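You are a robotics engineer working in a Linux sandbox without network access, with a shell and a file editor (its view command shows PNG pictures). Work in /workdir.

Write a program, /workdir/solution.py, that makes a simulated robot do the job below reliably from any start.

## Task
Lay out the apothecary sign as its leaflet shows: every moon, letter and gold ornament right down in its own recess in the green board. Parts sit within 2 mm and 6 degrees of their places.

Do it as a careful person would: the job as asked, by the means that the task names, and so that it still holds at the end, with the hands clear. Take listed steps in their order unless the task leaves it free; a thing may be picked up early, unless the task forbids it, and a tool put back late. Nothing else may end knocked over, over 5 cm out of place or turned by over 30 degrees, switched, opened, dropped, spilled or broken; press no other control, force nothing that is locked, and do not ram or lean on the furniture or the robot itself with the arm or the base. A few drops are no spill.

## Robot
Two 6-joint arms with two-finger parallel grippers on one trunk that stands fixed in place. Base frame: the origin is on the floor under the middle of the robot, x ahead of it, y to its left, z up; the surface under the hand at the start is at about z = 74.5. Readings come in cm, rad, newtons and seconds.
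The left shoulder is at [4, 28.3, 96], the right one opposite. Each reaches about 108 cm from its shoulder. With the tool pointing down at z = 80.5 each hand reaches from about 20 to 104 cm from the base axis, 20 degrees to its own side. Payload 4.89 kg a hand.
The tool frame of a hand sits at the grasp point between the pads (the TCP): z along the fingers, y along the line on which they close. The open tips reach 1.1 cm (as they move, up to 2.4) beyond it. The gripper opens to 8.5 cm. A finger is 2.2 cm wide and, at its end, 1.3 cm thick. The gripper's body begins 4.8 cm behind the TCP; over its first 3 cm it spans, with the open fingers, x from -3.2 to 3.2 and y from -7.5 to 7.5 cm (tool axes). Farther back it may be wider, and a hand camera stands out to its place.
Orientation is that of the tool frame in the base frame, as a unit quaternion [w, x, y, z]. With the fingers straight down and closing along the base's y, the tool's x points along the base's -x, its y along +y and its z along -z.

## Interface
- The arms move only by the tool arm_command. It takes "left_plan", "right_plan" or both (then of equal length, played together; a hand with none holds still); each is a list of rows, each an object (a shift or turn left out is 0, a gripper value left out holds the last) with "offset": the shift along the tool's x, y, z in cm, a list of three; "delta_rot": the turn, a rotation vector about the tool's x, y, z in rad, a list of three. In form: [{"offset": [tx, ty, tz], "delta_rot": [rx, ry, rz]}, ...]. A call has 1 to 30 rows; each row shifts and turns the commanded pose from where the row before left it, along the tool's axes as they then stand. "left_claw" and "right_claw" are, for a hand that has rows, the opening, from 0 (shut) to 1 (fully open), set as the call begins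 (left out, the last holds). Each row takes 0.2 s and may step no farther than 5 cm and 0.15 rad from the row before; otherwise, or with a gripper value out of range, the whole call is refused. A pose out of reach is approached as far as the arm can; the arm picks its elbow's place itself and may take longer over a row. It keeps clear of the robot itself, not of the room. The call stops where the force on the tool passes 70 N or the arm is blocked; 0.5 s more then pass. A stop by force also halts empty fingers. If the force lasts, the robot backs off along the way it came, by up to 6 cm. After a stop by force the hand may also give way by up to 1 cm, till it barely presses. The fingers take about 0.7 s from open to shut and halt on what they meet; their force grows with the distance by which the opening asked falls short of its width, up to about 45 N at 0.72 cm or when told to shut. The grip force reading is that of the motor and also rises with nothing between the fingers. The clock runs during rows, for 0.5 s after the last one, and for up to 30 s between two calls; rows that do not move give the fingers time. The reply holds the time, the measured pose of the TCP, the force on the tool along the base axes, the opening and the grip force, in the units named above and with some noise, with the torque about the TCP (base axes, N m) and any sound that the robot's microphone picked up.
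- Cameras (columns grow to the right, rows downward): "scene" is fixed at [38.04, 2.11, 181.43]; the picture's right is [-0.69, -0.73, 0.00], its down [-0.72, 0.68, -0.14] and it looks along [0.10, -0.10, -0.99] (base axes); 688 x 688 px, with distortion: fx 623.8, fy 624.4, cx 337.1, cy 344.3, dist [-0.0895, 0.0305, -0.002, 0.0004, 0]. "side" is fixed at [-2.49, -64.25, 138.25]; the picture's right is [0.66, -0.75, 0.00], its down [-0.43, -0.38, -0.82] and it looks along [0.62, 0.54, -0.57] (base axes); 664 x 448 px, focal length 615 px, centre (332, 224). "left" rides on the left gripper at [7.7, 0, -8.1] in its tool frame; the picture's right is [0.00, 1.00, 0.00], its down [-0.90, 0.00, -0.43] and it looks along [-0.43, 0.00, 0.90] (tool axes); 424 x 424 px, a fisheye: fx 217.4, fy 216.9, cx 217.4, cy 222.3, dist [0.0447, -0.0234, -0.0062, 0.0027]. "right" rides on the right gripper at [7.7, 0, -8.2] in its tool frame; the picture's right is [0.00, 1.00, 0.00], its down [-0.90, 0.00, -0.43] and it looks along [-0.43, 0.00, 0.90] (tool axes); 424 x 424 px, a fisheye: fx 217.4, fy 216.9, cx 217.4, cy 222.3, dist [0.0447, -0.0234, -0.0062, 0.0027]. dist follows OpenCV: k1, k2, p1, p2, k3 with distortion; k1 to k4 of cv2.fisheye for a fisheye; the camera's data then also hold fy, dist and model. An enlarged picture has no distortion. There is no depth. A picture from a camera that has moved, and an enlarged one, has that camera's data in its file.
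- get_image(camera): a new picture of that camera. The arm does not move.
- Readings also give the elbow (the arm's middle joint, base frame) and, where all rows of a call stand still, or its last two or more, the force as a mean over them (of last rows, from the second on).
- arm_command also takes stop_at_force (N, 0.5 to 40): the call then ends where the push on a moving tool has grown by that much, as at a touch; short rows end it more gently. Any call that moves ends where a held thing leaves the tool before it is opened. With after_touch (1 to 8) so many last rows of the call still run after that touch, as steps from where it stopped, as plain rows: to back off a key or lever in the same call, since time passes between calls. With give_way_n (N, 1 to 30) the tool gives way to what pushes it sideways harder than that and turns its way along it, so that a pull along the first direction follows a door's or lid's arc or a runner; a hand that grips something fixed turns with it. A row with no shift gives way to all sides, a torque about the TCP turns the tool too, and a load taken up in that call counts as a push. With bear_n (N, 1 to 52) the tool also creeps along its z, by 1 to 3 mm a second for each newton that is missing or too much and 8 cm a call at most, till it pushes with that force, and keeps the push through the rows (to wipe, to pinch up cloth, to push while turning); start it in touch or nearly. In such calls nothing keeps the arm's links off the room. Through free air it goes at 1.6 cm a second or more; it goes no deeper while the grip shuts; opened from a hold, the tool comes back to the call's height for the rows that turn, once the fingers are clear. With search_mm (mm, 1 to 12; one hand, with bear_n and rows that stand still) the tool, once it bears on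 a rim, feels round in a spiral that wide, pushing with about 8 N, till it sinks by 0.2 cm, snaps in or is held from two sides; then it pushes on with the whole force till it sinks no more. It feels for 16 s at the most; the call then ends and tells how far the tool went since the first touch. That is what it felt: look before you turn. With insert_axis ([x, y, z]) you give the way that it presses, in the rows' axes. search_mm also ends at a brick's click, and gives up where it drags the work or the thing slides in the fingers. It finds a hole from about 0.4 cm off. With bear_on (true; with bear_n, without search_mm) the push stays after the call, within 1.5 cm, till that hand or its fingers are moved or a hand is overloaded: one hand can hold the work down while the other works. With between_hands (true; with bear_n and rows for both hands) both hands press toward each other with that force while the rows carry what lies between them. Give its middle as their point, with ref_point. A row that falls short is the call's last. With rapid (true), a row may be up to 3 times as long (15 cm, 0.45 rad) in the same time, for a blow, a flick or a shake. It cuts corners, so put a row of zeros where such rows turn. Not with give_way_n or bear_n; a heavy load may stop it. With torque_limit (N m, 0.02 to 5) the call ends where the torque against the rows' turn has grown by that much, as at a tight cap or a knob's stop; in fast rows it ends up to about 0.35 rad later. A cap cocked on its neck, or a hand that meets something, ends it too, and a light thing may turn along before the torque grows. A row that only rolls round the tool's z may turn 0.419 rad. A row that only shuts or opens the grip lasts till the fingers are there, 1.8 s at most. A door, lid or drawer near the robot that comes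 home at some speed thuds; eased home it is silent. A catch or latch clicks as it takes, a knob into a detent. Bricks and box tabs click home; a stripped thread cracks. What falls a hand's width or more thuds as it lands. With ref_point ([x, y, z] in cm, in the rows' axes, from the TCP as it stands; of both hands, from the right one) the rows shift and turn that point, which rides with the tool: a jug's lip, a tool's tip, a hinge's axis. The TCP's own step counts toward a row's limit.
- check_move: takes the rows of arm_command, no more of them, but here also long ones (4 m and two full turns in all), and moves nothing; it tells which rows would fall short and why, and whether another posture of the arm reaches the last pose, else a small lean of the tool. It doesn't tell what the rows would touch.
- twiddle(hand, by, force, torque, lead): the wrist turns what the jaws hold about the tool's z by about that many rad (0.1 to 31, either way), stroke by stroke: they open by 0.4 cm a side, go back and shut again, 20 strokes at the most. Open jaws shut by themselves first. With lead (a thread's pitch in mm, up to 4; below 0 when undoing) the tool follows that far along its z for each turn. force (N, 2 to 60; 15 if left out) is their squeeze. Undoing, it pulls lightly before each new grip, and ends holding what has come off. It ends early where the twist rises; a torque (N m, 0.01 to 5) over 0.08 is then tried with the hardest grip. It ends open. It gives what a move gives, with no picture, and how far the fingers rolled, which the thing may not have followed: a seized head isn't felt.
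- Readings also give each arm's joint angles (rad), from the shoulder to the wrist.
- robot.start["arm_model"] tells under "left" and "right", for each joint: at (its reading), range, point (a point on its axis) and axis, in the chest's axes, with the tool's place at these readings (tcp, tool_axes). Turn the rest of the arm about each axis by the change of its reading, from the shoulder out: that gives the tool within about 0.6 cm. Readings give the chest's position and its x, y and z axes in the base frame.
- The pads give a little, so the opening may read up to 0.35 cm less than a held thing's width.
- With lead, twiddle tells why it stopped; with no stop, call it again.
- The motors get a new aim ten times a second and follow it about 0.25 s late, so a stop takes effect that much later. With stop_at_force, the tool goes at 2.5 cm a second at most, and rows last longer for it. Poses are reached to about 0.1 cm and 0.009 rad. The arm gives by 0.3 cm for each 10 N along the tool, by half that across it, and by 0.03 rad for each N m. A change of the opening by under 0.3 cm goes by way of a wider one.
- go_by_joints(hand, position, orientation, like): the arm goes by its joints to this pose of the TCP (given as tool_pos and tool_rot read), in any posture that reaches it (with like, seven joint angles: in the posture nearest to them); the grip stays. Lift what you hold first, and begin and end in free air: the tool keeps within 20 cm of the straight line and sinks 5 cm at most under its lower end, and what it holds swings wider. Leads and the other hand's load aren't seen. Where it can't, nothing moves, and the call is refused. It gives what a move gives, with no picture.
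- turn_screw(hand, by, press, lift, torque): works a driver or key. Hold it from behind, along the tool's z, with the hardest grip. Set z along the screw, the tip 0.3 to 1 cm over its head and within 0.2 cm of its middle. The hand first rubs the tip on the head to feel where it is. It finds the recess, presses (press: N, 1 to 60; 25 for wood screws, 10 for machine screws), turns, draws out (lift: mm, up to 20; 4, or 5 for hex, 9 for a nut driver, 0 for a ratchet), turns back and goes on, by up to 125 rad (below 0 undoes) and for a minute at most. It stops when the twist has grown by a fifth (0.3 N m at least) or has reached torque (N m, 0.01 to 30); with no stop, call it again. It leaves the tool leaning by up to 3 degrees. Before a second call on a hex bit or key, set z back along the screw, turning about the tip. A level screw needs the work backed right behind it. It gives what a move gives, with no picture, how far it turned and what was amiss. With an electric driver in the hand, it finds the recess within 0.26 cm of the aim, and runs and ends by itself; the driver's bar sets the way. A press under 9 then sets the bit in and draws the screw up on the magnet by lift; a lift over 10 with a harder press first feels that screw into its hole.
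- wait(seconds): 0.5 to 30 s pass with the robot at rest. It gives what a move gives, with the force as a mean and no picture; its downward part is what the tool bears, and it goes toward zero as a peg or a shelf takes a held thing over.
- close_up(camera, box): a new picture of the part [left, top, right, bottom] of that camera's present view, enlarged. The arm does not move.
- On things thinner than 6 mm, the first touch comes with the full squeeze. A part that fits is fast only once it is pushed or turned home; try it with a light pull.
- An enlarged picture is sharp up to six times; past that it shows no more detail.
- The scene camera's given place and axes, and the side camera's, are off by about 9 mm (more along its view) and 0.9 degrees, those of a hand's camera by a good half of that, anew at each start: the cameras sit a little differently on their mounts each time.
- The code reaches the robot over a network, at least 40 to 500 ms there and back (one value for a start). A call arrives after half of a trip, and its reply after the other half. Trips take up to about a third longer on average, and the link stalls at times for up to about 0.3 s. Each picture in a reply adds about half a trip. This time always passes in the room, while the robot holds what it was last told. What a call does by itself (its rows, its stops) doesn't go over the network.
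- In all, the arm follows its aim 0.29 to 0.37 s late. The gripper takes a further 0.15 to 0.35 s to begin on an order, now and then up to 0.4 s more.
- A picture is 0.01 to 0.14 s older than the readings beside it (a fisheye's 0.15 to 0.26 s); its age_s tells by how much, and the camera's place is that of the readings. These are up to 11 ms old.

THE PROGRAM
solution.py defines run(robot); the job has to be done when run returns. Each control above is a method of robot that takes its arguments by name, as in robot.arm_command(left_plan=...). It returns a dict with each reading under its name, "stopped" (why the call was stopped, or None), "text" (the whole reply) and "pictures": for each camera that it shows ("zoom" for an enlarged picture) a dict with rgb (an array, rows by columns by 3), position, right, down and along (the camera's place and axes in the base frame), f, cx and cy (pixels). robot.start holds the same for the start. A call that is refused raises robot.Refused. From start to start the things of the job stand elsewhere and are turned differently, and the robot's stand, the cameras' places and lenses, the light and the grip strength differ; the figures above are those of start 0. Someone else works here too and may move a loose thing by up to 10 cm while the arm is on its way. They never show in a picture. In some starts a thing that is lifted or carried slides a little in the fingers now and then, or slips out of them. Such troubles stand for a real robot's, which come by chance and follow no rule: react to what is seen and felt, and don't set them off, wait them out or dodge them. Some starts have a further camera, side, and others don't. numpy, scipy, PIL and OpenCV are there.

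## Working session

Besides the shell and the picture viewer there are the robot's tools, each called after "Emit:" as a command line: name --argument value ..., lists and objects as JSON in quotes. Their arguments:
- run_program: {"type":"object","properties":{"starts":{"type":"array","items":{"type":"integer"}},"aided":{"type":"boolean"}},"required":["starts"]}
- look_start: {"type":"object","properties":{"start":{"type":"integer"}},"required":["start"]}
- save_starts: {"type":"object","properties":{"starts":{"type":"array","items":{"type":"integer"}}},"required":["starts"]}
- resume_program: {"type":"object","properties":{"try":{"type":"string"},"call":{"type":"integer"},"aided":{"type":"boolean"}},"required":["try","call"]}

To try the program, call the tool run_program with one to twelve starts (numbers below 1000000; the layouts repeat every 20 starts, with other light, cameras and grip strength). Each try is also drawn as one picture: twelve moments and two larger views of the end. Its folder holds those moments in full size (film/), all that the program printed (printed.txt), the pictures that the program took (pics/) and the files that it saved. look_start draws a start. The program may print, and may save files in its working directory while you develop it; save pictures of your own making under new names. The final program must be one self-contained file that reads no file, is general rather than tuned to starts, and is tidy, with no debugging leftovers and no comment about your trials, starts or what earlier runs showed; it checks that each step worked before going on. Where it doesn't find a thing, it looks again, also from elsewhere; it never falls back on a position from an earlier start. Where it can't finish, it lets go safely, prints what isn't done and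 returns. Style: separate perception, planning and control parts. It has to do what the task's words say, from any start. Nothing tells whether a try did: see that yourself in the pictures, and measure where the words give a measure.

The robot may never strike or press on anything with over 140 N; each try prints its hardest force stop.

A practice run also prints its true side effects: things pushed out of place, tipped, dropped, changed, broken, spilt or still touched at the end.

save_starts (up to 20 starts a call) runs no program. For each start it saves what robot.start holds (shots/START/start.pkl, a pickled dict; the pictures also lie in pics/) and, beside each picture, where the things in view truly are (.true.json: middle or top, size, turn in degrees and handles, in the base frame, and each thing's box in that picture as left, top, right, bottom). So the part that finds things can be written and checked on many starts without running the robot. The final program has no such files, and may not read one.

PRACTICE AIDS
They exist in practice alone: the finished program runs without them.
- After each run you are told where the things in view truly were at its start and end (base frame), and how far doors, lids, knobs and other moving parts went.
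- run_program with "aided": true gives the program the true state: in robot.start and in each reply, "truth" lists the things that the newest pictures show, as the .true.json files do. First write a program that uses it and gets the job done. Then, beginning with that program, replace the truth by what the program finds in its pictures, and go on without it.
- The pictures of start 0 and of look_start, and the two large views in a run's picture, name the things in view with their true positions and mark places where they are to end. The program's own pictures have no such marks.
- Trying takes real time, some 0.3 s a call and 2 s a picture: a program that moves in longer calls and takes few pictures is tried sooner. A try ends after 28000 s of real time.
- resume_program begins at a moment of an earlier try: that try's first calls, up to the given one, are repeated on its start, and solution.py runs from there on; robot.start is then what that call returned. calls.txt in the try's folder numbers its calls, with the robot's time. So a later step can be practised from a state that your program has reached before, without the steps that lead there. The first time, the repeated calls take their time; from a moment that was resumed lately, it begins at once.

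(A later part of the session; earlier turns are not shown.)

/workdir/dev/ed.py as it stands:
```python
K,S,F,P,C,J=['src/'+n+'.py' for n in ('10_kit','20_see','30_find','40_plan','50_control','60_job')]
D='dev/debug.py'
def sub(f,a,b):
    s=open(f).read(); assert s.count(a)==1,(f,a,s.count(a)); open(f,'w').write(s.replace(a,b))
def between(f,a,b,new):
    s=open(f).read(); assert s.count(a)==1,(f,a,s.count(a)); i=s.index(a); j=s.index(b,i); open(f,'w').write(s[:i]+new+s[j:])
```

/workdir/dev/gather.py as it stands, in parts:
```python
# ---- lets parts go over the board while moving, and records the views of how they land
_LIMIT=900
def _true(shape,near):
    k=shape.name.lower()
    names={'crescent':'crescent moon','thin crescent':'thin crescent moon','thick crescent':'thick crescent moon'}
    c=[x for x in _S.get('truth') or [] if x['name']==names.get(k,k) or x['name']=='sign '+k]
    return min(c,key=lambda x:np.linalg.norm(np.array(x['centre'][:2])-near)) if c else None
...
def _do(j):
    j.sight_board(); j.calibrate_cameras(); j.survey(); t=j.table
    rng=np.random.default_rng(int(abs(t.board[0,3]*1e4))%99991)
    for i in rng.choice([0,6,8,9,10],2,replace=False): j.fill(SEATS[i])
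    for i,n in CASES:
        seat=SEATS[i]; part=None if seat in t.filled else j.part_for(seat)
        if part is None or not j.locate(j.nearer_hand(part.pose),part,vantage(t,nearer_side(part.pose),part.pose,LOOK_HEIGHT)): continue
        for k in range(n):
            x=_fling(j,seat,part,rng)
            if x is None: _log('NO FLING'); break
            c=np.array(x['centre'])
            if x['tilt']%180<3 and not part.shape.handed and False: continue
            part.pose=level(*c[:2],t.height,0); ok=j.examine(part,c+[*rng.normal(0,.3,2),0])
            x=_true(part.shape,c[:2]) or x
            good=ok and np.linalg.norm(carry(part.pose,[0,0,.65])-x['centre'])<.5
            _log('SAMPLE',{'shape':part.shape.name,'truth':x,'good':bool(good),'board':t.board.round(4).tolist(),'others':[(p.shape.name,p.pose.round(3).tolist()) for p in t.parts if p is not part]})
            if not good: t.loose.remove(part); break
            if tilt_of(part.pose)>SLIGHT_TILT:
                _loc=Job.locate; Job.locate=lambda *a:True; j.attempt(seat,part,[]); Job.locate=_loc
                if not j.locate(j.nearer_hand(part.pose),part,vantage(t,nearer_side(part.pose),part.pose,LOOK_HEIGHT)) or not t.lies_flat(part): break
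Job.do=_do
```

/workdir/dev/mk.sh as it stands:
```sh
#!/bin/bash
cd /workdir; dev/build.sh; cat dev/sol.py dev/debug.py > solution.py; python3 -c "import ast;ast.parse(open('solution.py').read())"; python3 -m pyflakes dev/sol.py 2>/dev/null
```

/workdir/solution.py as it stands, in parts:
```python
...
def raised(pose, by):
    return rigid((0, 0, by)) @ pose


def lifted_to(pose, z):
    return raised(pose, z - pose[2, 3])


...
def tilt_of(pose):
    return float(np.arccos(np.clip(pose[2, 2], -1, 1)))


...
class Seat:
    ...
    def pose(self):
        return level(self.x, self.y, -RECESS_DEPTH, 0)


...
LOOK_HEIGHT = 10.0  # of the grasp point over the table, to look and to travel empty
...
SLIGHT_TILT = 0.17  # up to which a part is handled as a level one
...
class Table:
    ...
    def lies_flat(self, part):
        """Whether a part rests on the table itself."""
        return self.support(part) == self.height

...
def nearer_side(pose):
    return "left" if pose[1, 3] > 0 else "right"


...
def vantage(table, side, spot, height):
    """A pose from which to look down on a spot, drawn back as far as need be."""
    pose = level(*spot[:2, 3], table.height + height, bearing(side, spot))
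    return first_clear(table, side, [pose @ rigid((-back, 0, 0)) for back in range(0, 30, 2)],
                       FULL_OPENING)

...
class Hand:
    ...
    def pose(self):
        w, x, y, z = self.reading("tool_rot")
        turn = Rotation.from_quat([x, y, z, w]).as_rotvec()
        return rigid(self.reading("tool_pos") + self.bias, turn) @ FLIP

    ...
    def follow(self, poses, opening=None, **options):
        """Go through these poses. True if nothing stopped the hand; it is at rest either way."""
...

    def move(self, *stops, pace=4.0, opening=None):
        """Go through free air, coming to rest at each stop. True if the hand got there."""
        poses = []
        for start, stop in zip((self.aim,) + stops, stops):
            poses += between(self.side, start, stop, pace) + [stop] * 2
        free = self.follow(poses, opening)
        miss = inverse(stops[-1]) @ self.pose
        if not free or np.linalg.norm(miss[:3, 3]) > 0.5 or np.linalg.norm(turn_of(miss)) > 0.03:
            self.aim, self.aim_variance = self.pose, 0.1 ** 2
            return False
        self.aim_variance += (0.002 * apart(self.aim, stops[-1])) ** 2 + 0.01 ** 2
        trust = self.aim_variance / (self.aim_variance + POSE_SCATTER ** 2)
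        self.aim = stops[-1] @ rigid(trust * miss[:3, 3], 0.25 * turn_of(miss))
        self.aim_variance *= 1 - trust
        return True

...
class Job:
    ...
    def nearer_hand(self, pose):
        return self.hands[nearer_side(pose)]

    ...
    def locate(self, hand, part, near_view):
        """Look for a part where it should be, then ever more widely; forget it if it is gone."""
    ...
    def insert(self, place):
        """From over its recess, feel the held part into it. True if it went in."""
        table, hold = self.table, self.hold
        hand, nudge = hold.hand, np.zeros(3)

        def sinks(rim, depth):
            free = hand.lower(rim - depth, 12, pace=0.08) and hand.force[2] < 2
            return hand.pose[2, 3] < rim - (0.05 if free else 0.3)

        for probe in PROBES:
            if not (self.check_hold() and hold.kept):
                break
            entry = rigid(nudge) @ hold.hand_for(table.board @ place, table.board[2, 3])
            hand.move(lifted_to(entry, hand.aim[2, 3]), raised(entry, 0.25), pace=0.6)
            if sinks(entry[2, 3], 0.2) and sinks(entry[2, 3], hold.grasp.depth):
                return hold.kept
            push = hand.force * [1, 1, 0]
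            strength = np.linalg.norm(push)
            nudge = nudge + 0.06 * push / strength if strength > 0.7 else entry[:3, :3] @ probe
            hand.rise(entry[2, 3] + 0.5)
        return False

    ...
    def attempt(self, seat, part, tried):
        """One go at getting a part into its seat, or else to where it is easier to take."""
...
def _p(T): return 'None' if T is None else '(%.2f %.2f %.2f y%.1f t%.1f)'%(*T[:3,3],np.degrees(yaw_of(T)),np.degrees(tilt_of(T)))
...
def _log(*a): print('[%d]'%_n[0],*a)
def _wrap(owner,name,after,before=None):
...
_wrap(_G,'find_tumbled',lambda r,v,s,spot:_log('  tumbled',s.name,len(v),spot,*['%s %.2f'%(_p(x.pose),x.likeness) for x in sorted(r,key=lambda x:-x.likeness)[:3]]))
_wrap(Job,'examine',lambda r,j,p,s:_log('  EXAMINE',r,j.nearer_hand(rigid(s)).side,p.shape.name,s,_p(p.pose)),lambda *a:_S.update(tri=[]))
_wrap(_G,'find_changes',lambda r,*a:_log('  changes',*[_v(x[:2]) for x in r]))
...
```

```bash
cd /workdir; python3 - <<'EOF'
import sys; sys.path.insert(0,'dev')
from ed import *
sub(C,"def move(self, *stops, pace=4.0, opening=None):","def move(self, *stops, pace=4.0, opening=None, **options):")
sub(C,"        free = self.follow(poses, opening)\n","        free = self.follow(poses, opening, **options)\n")
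sub(J,'''            hand.move(lifted_to(entry, hand.aim[2, 3]), raised(entry, 0.25), pace=0.6)
''','''            if not hand.move(lifted_to(entry, hand.aim[2, 3]), raised(entry, 0.25), pace=0.5,
                             stop_at_force=6):
                break
''')
sub(D,"_wrap(Job,'examine',","_wrap(_G,'find_pale',lambda r,v,s,*a:_log('  pale',*['%s %.2f'%(_p(x.pose),x.likeness) for x in sorted(r,key=lambda x:-x.likeness)[:2]]))\n_wrap(Job,'examine',")
s=open('dev/gather.py').read()
a=s.index("            if tilt_of(part.pose)>SLIGHT_TILT:"); b=s.index("Job.do=_do")
s=s[:a]+'''            tried=[]; k=0
            while part is not None and k<4 and (tilt_of(part.pose)>SLIGHT_TILT or k and not t.lies_flat(part)):
                _loc=Job.locate; Job.locate=lambda *a:True; j.attempt(seat,part,tried); Job.locate=_loc; k+=1
                if not j.locate(j.nearer_hand(part.pose),part,vantage(t,nearer_side(part.pose),part.pose,LOOK_HEIGHT)): _log('GONE'); part=None
                else: _log('AFTER',k,part.shape.name,t.lies_flat(part),_p(part.pose),_true(part.shape,part.pose[:2,3]))
            if part is None or k==4: break
'''+s[b:]
s=s.replace("_LIMIT=900","_LIMIT=1000").replace("rng.choice([0,6,8,9,10],2,replace=False)","rng.choice([1,6,11,10],2,replace=False)")
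open('dev/gather.py','w').write(s)
EOF
dev/mk.sh; sed "s/CASES/[(3,6),(4,4),(9,3),(0,2),(8,2),(5,2)]/" dev/gather.py >> solution.py
```

```text
(no output)
```

Emit:
run_program --starts '[1,2,7,10,15,17]' --aided true

```text
start 1: the program ran to its end; ended at 1298 s after 594 calls; force stops 0; side effects: none; picture: runs/024_start1/film.png
truly, at the start (base frame, cm): recessed sign board middle [64.9, -2.5, 75.2], turned -91.0 degrees; full moon middle [53.6, 37.3, 75.1], turned 127.0 degrees; gibbous moon middle [50.9, -26.3, 75.1], turned -178.0 degrees; half moon middle [51.2, -34.4, 75.1], turned -109.0 degrees; thick crescent moon middle [47.6, 22.2, 75.1], turned 58.0 degrees; crescent moon middle [46.9, -18.4, 75.1], turned 34.0 degrees; thin crescent moon middle [60.4, 33.0, 75.1], turned 34.0 degrees; sign letter a middle [74.4, 36.6, 75.1], turned -61.0 degrees; sign letter f middle [57.7, 24.6, 75.1], turned -80.0 degrees; sign letter a middle [50.8, -44.0, 75.1], turned 162.0 degrees; sign letter e middle [71.1, 30.5, 75.1], turned -127.0 degrees; sign letter r middle [46.7, 32.6, 75.1], turned 163.0 degrees; sign letter i middle [60.6, -38.5, 75.1], turned 37.0 degrees; sign letter e middle [60.4, -30.6, 75.1], turned 98.0 degrees; sign letter s middle [45.8, -10.3, 75.1], turned -162.0 degrees; gold scroll middle [70.1, -28.0, 75.2], turned 85.0 degrees
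truly, at the end (base frame, cm): recessed sign board middle [64.9, -2.5, 75.2], turned -91.0 degrees; full moon middle [53.6, 37.3, 75.1], turned 127.0 degrees; gibbous moon middle [50.9, -26.3, 75.1], turned -178.0 degrees; half moon middle [57.5, -8.6, 76.2], turned 152.0 degrees; thick crescent moon middle [59.1, -13.8, 76.2], turned -157.0 degrees; crescent moon middle [56.9, -16.1, 76.2], turned -27.0 degrees; thin crescent moon middle [55.3, -5.0, 76.2], turned -173.0 degrees; sign letter a middle [74.4, 36.6, 75.1], turned -61.0 degrees; sign letter f middle [57.7, 24.6, 75.1], turned -80.0 degrees; sign letter a middle [50.8, -44.0, 75.1], turned 162.0 degrees; sign letter e middle [71.1, 30.5, 75.1], turned -127.0 degrees; sign letter r middle [64.4, -2.7, 75.7], turned -92.0 degrees; sign letter i middle [68.4, -10.5, 76.2], turned 120.0 degrees; sign letter e middle [63.2, -7.1, 76.3], turned 122.0 degrees; sign letter s middle [64.1, -12.3, 75.7], turned -91.0 degrees; gold scroll middle [70.1, -28.0, 75.2], turned 85.0 degrees
s.
Not done: the letter E is not in its recess.
Not done: the letter F is not in its recess.
Not done: the letter A is not in its recess.
Not done: the gold crest is not in its recess.
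Not done: the left gold scroll is not in its recess.
Not done: the right gold scroll is not in its recess.
cpu 156
...................................................................................................
...................................................................................................
...................................................................................................
...................................................................................................
...................................................................................................
...................................................................................................
...................................................................................................
...................................................................................................
...................................................................................................
...................................................................................................
...................................................................................................
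...................................................................................................
...................................................................................................
...................................................................................................
...................................................................................................
...................................................................................................
...................................................................................................
...................................................................................................
...................................................................................................
...................................................................................................
...................................................................................................
...................................................................................................

start 2: the program ran to its end; ended at 1836 s after 739 calls; force stops 0; side effects: none; picture: runs/024_start2/film.png
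truly, at the start (base frame, cm): recessed sign board middle [67.1, -7.6, 75.2], turned -91.0 degrees; full moon middle [51.3, 32.8, 75.1], turned -114.0 degrees; gibbous moon middle [51.1, -38.9, 75.1], turned -115.0 degrees; half moon middle [59.7, -41.3, 75.1], turned 151.0 degrees; thick crescent moon middle [53.9, 16.4, 75.1], turned -160.0 degrees; crescent moon middle [64.5, -30.2, 75.1], turned 116.0 degrees; thin crescent moon middle [59.1, 16.7, 75.1], turned -81.0 degrees; sign letter a middle [76.4, 31.1, 75.1], turned 141.0 degrees; sign letter f middle [71.1, 13.9, 75.1], turned -105.0 degrees; sign letter a middle [58.6, -49.1, 75.1], turned 53.0 degrees; sign letter e middle [58.0, 30.5, 75.1], turned -41.0 degrees; sign letter r middle [50.7, 22.7, 75.1], turned 4.0 degrees; sign letter i middle [69.4, -49.4, 75.1], turned -57.0 degrees; sign letter e middle [57.0, -35.4, 75.1], turned 14.0 degrees; sign letter s middle [48.5, -18.9, 75.1], turned -124.0 degrees; gold scroll middle [78.2, -33.7, 75.2], turned -99.0 degrees
truly, at the end (base frame, cm): recessed sign board middle [67.1, -7.6, 75.2], turned -91.0 degrees; full moon middle [51.3, 32.8, 75.1], turned -114.0 degrees; gibbous moon middle [51.1, -38.9, 75.1], turned -115.0 degrees; half moon middle [62.7, -9.5, 76.2], turned 45.0 degrees; thick crescent moon middle [61.9, -33.6, 75.1], turned 168.0 degrees; crescent moon middle [60.9, 24.9, 75.3], turned 172.0 degrees; thin crescent moon middle [71.5, -36.7, 75.1], turned -86.0 degrees; sign letter a middle [76.4, 31.1, 75.1], turned 141.0 degrees; sign letter f middle [71.1, 13.9, 75.1], turned -105.0 degrees; sign letter a middle [58.6, -49.1, 75.1], turned 53.0 degrees; sign letter e middle [58.0, 30.5, 75.1], turned -41.0 degrees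; sign letter r middle [66.6, -7.8, 75.7], turned -92.0 degrees; sign letter i middle [64.9, 15.7, 75.1], turned 89.0 degrees; sign letter e middle [63.7, -12.2, 76.3], turned 88.0 degrees; sign letter s middle [66.4, -17.4, 75.7], turned -91.0 degrees; gold scroll middle [78.2, -33.7, 75.2], turned -99.0 degrees
s.
Not done: the letter E is not in its recess.
Not done: the letter F is not in its recess.
Not done: the letter A is not in its recess.
Not done: the gold crest is not in its recess.
Not done: the left gold scroll is not in its recess.
Not done: the right gold scroll is not in its recess.
cpu 251
...................................................................................................
...................................................................................................
...................................................................................................
...................................................................................................
...................................................................................................
...................................................................................................
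...................................................................................................
...................................................................................................
...................................................................................................
...................................................................................................
...................................................................................................
...................................................................................................
...................................................................................................
...................................................................................................
...................................................................................................
...................................................................................................
...................................................................................................
...................................................................................................
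...................................................................................................
...................................................................................................
...................................................................................................
...................................................................................................

start 7: the program ran to its end; ended at 886 s after 477 calls; force stops 0; side effects: none; picture: runs/024_start7/film.png
truly, at the start (base frame, cm): recessed sign board middle [57.1, -11.8, 75.2], turned 1.0 degrees; full moon middle [41.4, 29.8, 75.1], turned -77.0 degrees; gibbous moon middle [51.1, -41.0, 75.1], turned -44.0 degrees; half moon middle [40.9, -37.7, 75.1], turned -170.0 degrees; thick crescent moon middle [47.3, 6.6, 75.1], turned 53.0 degrees; crescent moon middle [51.5, -33.0, 75.1], turned -35.0 degrees; thin crescent moon middle [40.5, 6.4, 75.1], turned -88.0 degrees; sign letter a middle [70.5, 27.2, 75.1], turned -96.0 degrees; sign letter f middle [49.2, 13.0, 75.1], turned -48.0 degrees; sign letter a middle [49.2, -47.9, 75.1], turned -84.0 degrees; sign letter e middle [41.7, 15.3, 75.1], turned -81.0 degrees; sign letter r middle [50.9, 28.4, 75.1], turned -143.0 degrees; sign letter i middle [81.7, -41.6, 75.1], turned -172.0 degrees; sign letter e middle [72.8, -36.5, 75.1], turned 32.0 degrees; sign letter s middle [44.6, -31.7, 75.1], turned -102.0 degrees; gold scroll middle [60.8, -32.8, 75.2], turned 103.0 degrees
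truly, at the end (base frame, cm): recessed sign board middle [57.1, -11.8, 75.2], turned 1.0 degrees; full moon middle [41.4, 29.8, 75.1], turned -77.0 degrees; gibbous moon middle [49.1, -18.2, 75.7], turned 0.0 degrees; half moon middle [40.9, -37.7, 75.1], turned -170.0 degrees; thick crescent moon middle [47.3, 6.6, 75.1], turned 53.0 degrees; crescent moon middle [52.2, -38.0, 75.3], turned 111.0 degrees; thin crescent moon middle [67.7, 6.0, 75.1], turned -96.0 degrees; sign letter a middle [70.5, 27.2, 75.1], turned -96.0 degrees; sign letter f middle [49.2, 13.0, 75.1], turned -48.0 degrees; sign letter a middle [49.2, -47.9, 75.1], turned -84.0 degrees; sign letter e middle [41.7, 15.3, 75.1], turned -81.0 degrees; sign letter r middle [57.3, -12.3, 75.7], turned 2.0 degrees; sign letter i middle [81.7, -41.6, 75.1], turned -172.0 degrees; sign letter e middle [72.8, -36.5, 75.1], turned 32.0 degrees; sign letter s middle [43.9, -30.4, 75.1], turned -103.0 degrees; gold scroll middle [60.8, -32.8, 75.2], turned 103.0 degrees
^^^^^^^^^^^^
  File "solution.py", line 373, in sample
    colours = cv2.remap(self.rgb, pixels, None, cv2.INTER_LINEAR, None, cv2.BORDER_REPLICATE)
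cv2.error: OpenCV(4.12.0) /io/opencv/modules/imgproc/src/imgwarp.cpp:1703: error: (-215:Assertion failed) !_map1.empty() in function 'remap'


cpu 169
...................................................................................................
...................................................................................................
...................................................................................................
...................................................................................................
...................................................................................................
...................................................................................................
...................................................................................................
...................................................................................................
...................................................................................................
...................................................................................................
...................................................................................................
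...................................................................................................
...................................................................................................
...................................................................................................
...................................................................................................
...................................................................................................
...................................................................................................
...................................................................................................
...................................................................................................
...................................................................................................
...................................................................................................
...................................................................................................

start 10: the program ran to its end; ended at 1559 s after 716 calls; force stops 0; side effects: none; picture: runs/024_start10/film.png
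truly, at the start (base frame, cm): recessed sign board middle [61.2, 7.5, 75.2], turned -90.0 degrees; full moon middle [46.8, 44.0, 75.1], turned 3.0 degrees; gibbous moon middle [53.3, -15.9, 75.1], turned 75.0 degrees; half moon middle [57.5, -28.3, 75.1], turned -109.0 degrees; thick crescent moon middle [44.1, 29.2, 75.1], turned 93.0 degrees; crescent moon middle [61.0, -16.1, 75.1], turned 54.0 degrees; thin crescent moon middle [64.4, 42.4, 75.1], turned 101.0 degrees; sign letter a middle [76.8, 33.3, 75.1], turned 6.0 degrees; sign letter f middle [52.4, 30.6, 75.1], turned -56.0 degrees; sign letter a middle [47.9, -29.6, 75.1], turned -112.0 degrees; sign letter e middle [53.2, 47.3, 75.1], turned 120.0 degrees; sign letter r middle [47.9, 37.2, 75.1], turned -124.0 degrees; sign letter i middle [76.4, -24.0, 75.1], turned -21.0 degrees; sign letter e middle [57.6, -22.2, 75.1], turned 9.0 degrees; sign letter s middle [52.6, -21.7, 75.1], turned -111.0 degrees; gold scroll middle [71.4, -16.2, 75.2], turned 55.0 degrees
truly, at the end (base frame, cm): recessed sign board middle [61.2, 7.5, 75.2], turned -90.0 degrees; full moon middle [46.8, 44.0, 75.1], turned 3.0 degrees; gibbous moon middle [55.0, 15.7, 75.7], turned -89.0 degrees; half moon middle [59.2, 2.6, 76.2], turned -44.0 degrees; thick crescent moon middle [57.8, -16.6, 75.2], turned 164.0 degrees; crescent moon middle [64.4, -16.8, 75.3], turned 52.0 degrees; thin crescent moon middle [59.3, 39.4, 75.1], turned 111.0 degrees; sign letter a middle [76.8, 33.3, 75.1], turned 6.0 degrees; sign letter f middle [52.4, 30.6, 75.1], turned -56.0 degrees; sign letter a middle [47.9, -29.6, 75.1], turned -112.0 degrees; sign letter e middle [53.2, 47.3, 75.1], turned 120.0 degrees; sign letter r middle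 [60.7, 7.3, 75.7], turned -88.0 degrees; sign letter i middle [58.4, -3.7, 76.3], turned -133.0 degrees; sign letter e middle [50.6, -9.2, 77.0], turned 97.0 degrees; sign letter s middle [52.6, -21.7, 75.1], turned -111.0 degrees; gold scroll middle [71.4, -16.2, 75.2], turned 55.0 degrees
s.
Not done: the letter E is not in its recess.
Not done: the letter F is not in its recess.
Not done: the letter A is not in its recess.
Not done: the gold crest is not in its recess.
Not done: the left gold scroll is not in its recess.
Not done: the right gold scroll is not in its recess.
cpu 238
...................................................................................................
...................................................................................................
...................................................................................................
...................................................................................................
...................................................................................................
...................................................................................................
...................................................................................................
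...................................................................................................
...................................................................................................
...................................................................................................
...................................................................................................
...................................................................................................
...................................................................................................
...................................................................................................
...................................................................................................
...................................................................................................
...................................................................................................
...................................................................................................
...................................................................................................
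...................................................................................................
...................................................................................................
...................................................................................................

start 15: the program ran to its end; ended at 1675 s after 654 calls; force stops 0; side effects: none; picture: runs/024_start15/film.png
truly, at the start (base frame, cm): recessed sign board middle [51.2, 7.5, 75.2], turned -90.0 degrees; full moon middle [39.6, 42.7, 75.1], turned 89.0 degrees; gibbous moon middle [40.8, -19.4, 75.1], turned -69.0 degrees; half moon middle [40.8, -30.1, 75.1], turned -55.0 degrees; thick crescent moon middle [34.6, 29.9, 75.1], turned 53.0 degrees; crescent moon middle [57.2, -14.1, 75.1], turned -73.0 degrees; thin crescent moon middle [52.3, 32.9, 75.1], turned 157.0 degrees; sign letter a middle [53.0, 46.2, 75.1], turned -13.0 degrees; sign letter f middle [47.3, 30.0, 75.1], turned -66.0 degrees; sign letter a middle [33.7, -30.2, 75.1], turned 47.0 degrees; sign letter e middle [51.8, 38.5, 75.1], turned 83.0 degrees; sign letter r middle [41.0, 36.4, 75.1], turned 19.0 degrees; sign letter i middle [55.9, -29.9, 75.1], turned 114.0 degrees; sign letter e middle [54.5, -22.2, 75.1], turned -50.0 degrees; sign letter s middle [33.6, -18.7, 75.1], turned -120.0 degrees; gold scroll middle [73.1, -18.2, 75.2], turned 48.0 degrees
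truly, at the end (base frame, cm): recessed sign board middle [51.2, 7.5, 75.2], turned -90.0 degrees; full moon middle [39.6, 42.7, 75.1], turned 89.0 degrees; gibbous moon middle [40.8, -19.4, 75.1], turned -69.0 degrees; half moon middle [51.2, 10.2, 76.3], turned 138.0 degrees; thick crescent moon middle [44.2, -5.6, 76.2], turned -94.0 degrees; crescent moon middle [63.0, -16.8, 75.3], turned -112.0 degrees; thin crescent moon middle [49.1, -18.3, 75.1], turned -158.0 degrees; sign letter a middle [53.0, 46.2, 75.1], turned -13.0 degrees; sign letter f middle [47.3, 30.0, 75.1], turned -66.0 degrees; sign letter a middle [33.7, -30.2, 75.1], turned 47.0 degrees; sign letter e middle [51.8, 38.5, 75.1], turned 83.0 degrees; sign letter r middle [50.7, 7.2, 75.7], turned -91.0 degrees; sign letter i middle [53.7, 3.3, 76.2], turned -23.0 degrees; sign letter e middle [56.4, -15.2, 75.1], turned -158.0 degrees; sign letter s middle [50.7, -2.3, 75.7], turned -89.0 degrees; gold scroll middle [73.1, -18.2, 75.2], turned 48.0 degrees
s.
Not done: the letter E is not in its recess.
Not done: the letter F is not in its recess.
Not done: the letter A is not in its recess.
Not done: the gold crest is not in its recess.
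Not done: the left gold scroll is not in its recess.
Not done: the right gold scroll is not in its recess.
cpu 201
...................................................................................................
...................................................................................................
...................................................................................................
...................................................................................................
...................................................................................................
...................................................................................................
...................................................................................................
...................................................................................................
...................................................................................................
...................................................................................................
...................................................................................................
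...................................................................................................
...................................................................................................
...................................................................................................
...................................................................................................
...................................................................................................
...................................................................................................
...................................................................................................
...................................................................................................
...................................................................................................
...................................................................................................
...................................................................................................

start 17: the program ran to its end; ended at 1457 s after 658 calls; force stops 0; side effects: none; picture: runs/024_start17/film.png
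truly, at the start (base frame, cm): recessed sign board middle [63.7, 6.8, 75.2], turned -93.0 degrees; full moon middle [43.3, 44.3, 75.1], turned 157.0 degrees; gibbous moon middle [50.7, -21.8, 75.1], turned 107.0 degrees; half moon middle [50.3, -31.5, 75.1], turned 30.0 degrees; thick crescent moon middle [50.5, 31.9, 75.1], turned -97.0 degrees; crescent moon middle [60.6, -15.9, 75.1], turned -154.0 degrees; thin crescent moon middle [57.0, 34.0, 75.1], turned -120.0 degrees; sign letter a middle [71.4, 42.8, 75.1], turned 97.0 degrees; sign letter f middle [64.4, 32.7, 75.1], turned 92.0 degrees; sign letter a middle [44.1, -26.5, 75.1], turned 146.0 degrees; sign letter e middle [54.7, 43.0, 75.1], turned -31.0 degrees; sign letter r middle [46.8, 37.7, 75.1], turned -31.0 degrees; sign letter i middle [65.5, -31.8, 75.1], turned -28.0 degrees; sign letter e middle [65.4, -25.3, 75.1], turned 109.0 degrees; sign letter s middle [48.8, -15.3, 75.1], turned -122.0 degrees; gold scroll middle [69.2, -17.2, 75.2], turned -17.0 degrees
truly, at the end (base frame, cm): recessed sign board middle [63.7, 6.8, 75.2], turned -93.0 degrees; full moon middle [43.3, 44.3, 75.1], turned 157.0 degrees; gibbous moon middle [57.8, 15.3, 75.7], turned -92.0 degrees; half moon middle [58.7, 35.2, 75.6], turned 59.0 degrees; thick crescent moon middle [67.1, 8.6, 76.2], turned -40.0 degrees; crescent moon middle [59.1, -18.5, 75.1], turned 176.0 degrees; thin crescent moon middle [52.3, -15.7, 75.1], turned -97.0 degrees; sign letter a middle [71.4, 42.8, 75.1], turned 97.0 degrees; sign letter f middle [64.4, 32.7, 75.1], turned 92.0 degrees; sign letter a middle [44.1, -26.5, 75.1], turned 146.0 degrees; sign letter e middle [54.7, 43.0, 75.1], turned -31.0 degrees; sign letter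 r middle [46.8, 37.7, 75.1], turned -31.0 degrees; sign letter i middle [59.7, 19.1, 76.3], turned -75.0 degrees; sign letter e middle [65.2, 1.5, 76.2], turned -173.0 degrees; sign letter s middle [62.7, -3.0, 75.7], turned -92.0 degrees; gold scroll middle [69.2, -17.2, 75.2], turned -17.0 degrees
s.
Not done: the letter E is not in its recess.
Not done: the letter F is not in its recess.
Not done: the letter A is not in its recess.
Not done: the gold crest is not in its recess.
Not done: the left gold scroll is not in its recess.
Not done: the right gold scroll is not in its recess.
cpu 213
...................................................................................................
...................................................................................................
...................................................................................................
...................................................................................................
...................................................................................................
...................................................................................................
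...................................................................................................
...................................................................................................
...................................................................................................
...................................................................................................
...................................................................................................
...................................................................................................
...................................................................................................
...................................................................................................
...................................................................................................
...................................................................................................
...................................................................................................
...................................................................................................
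...................................................................................................
...................................................................................................
...................................................................................................
...................................................................................................
```

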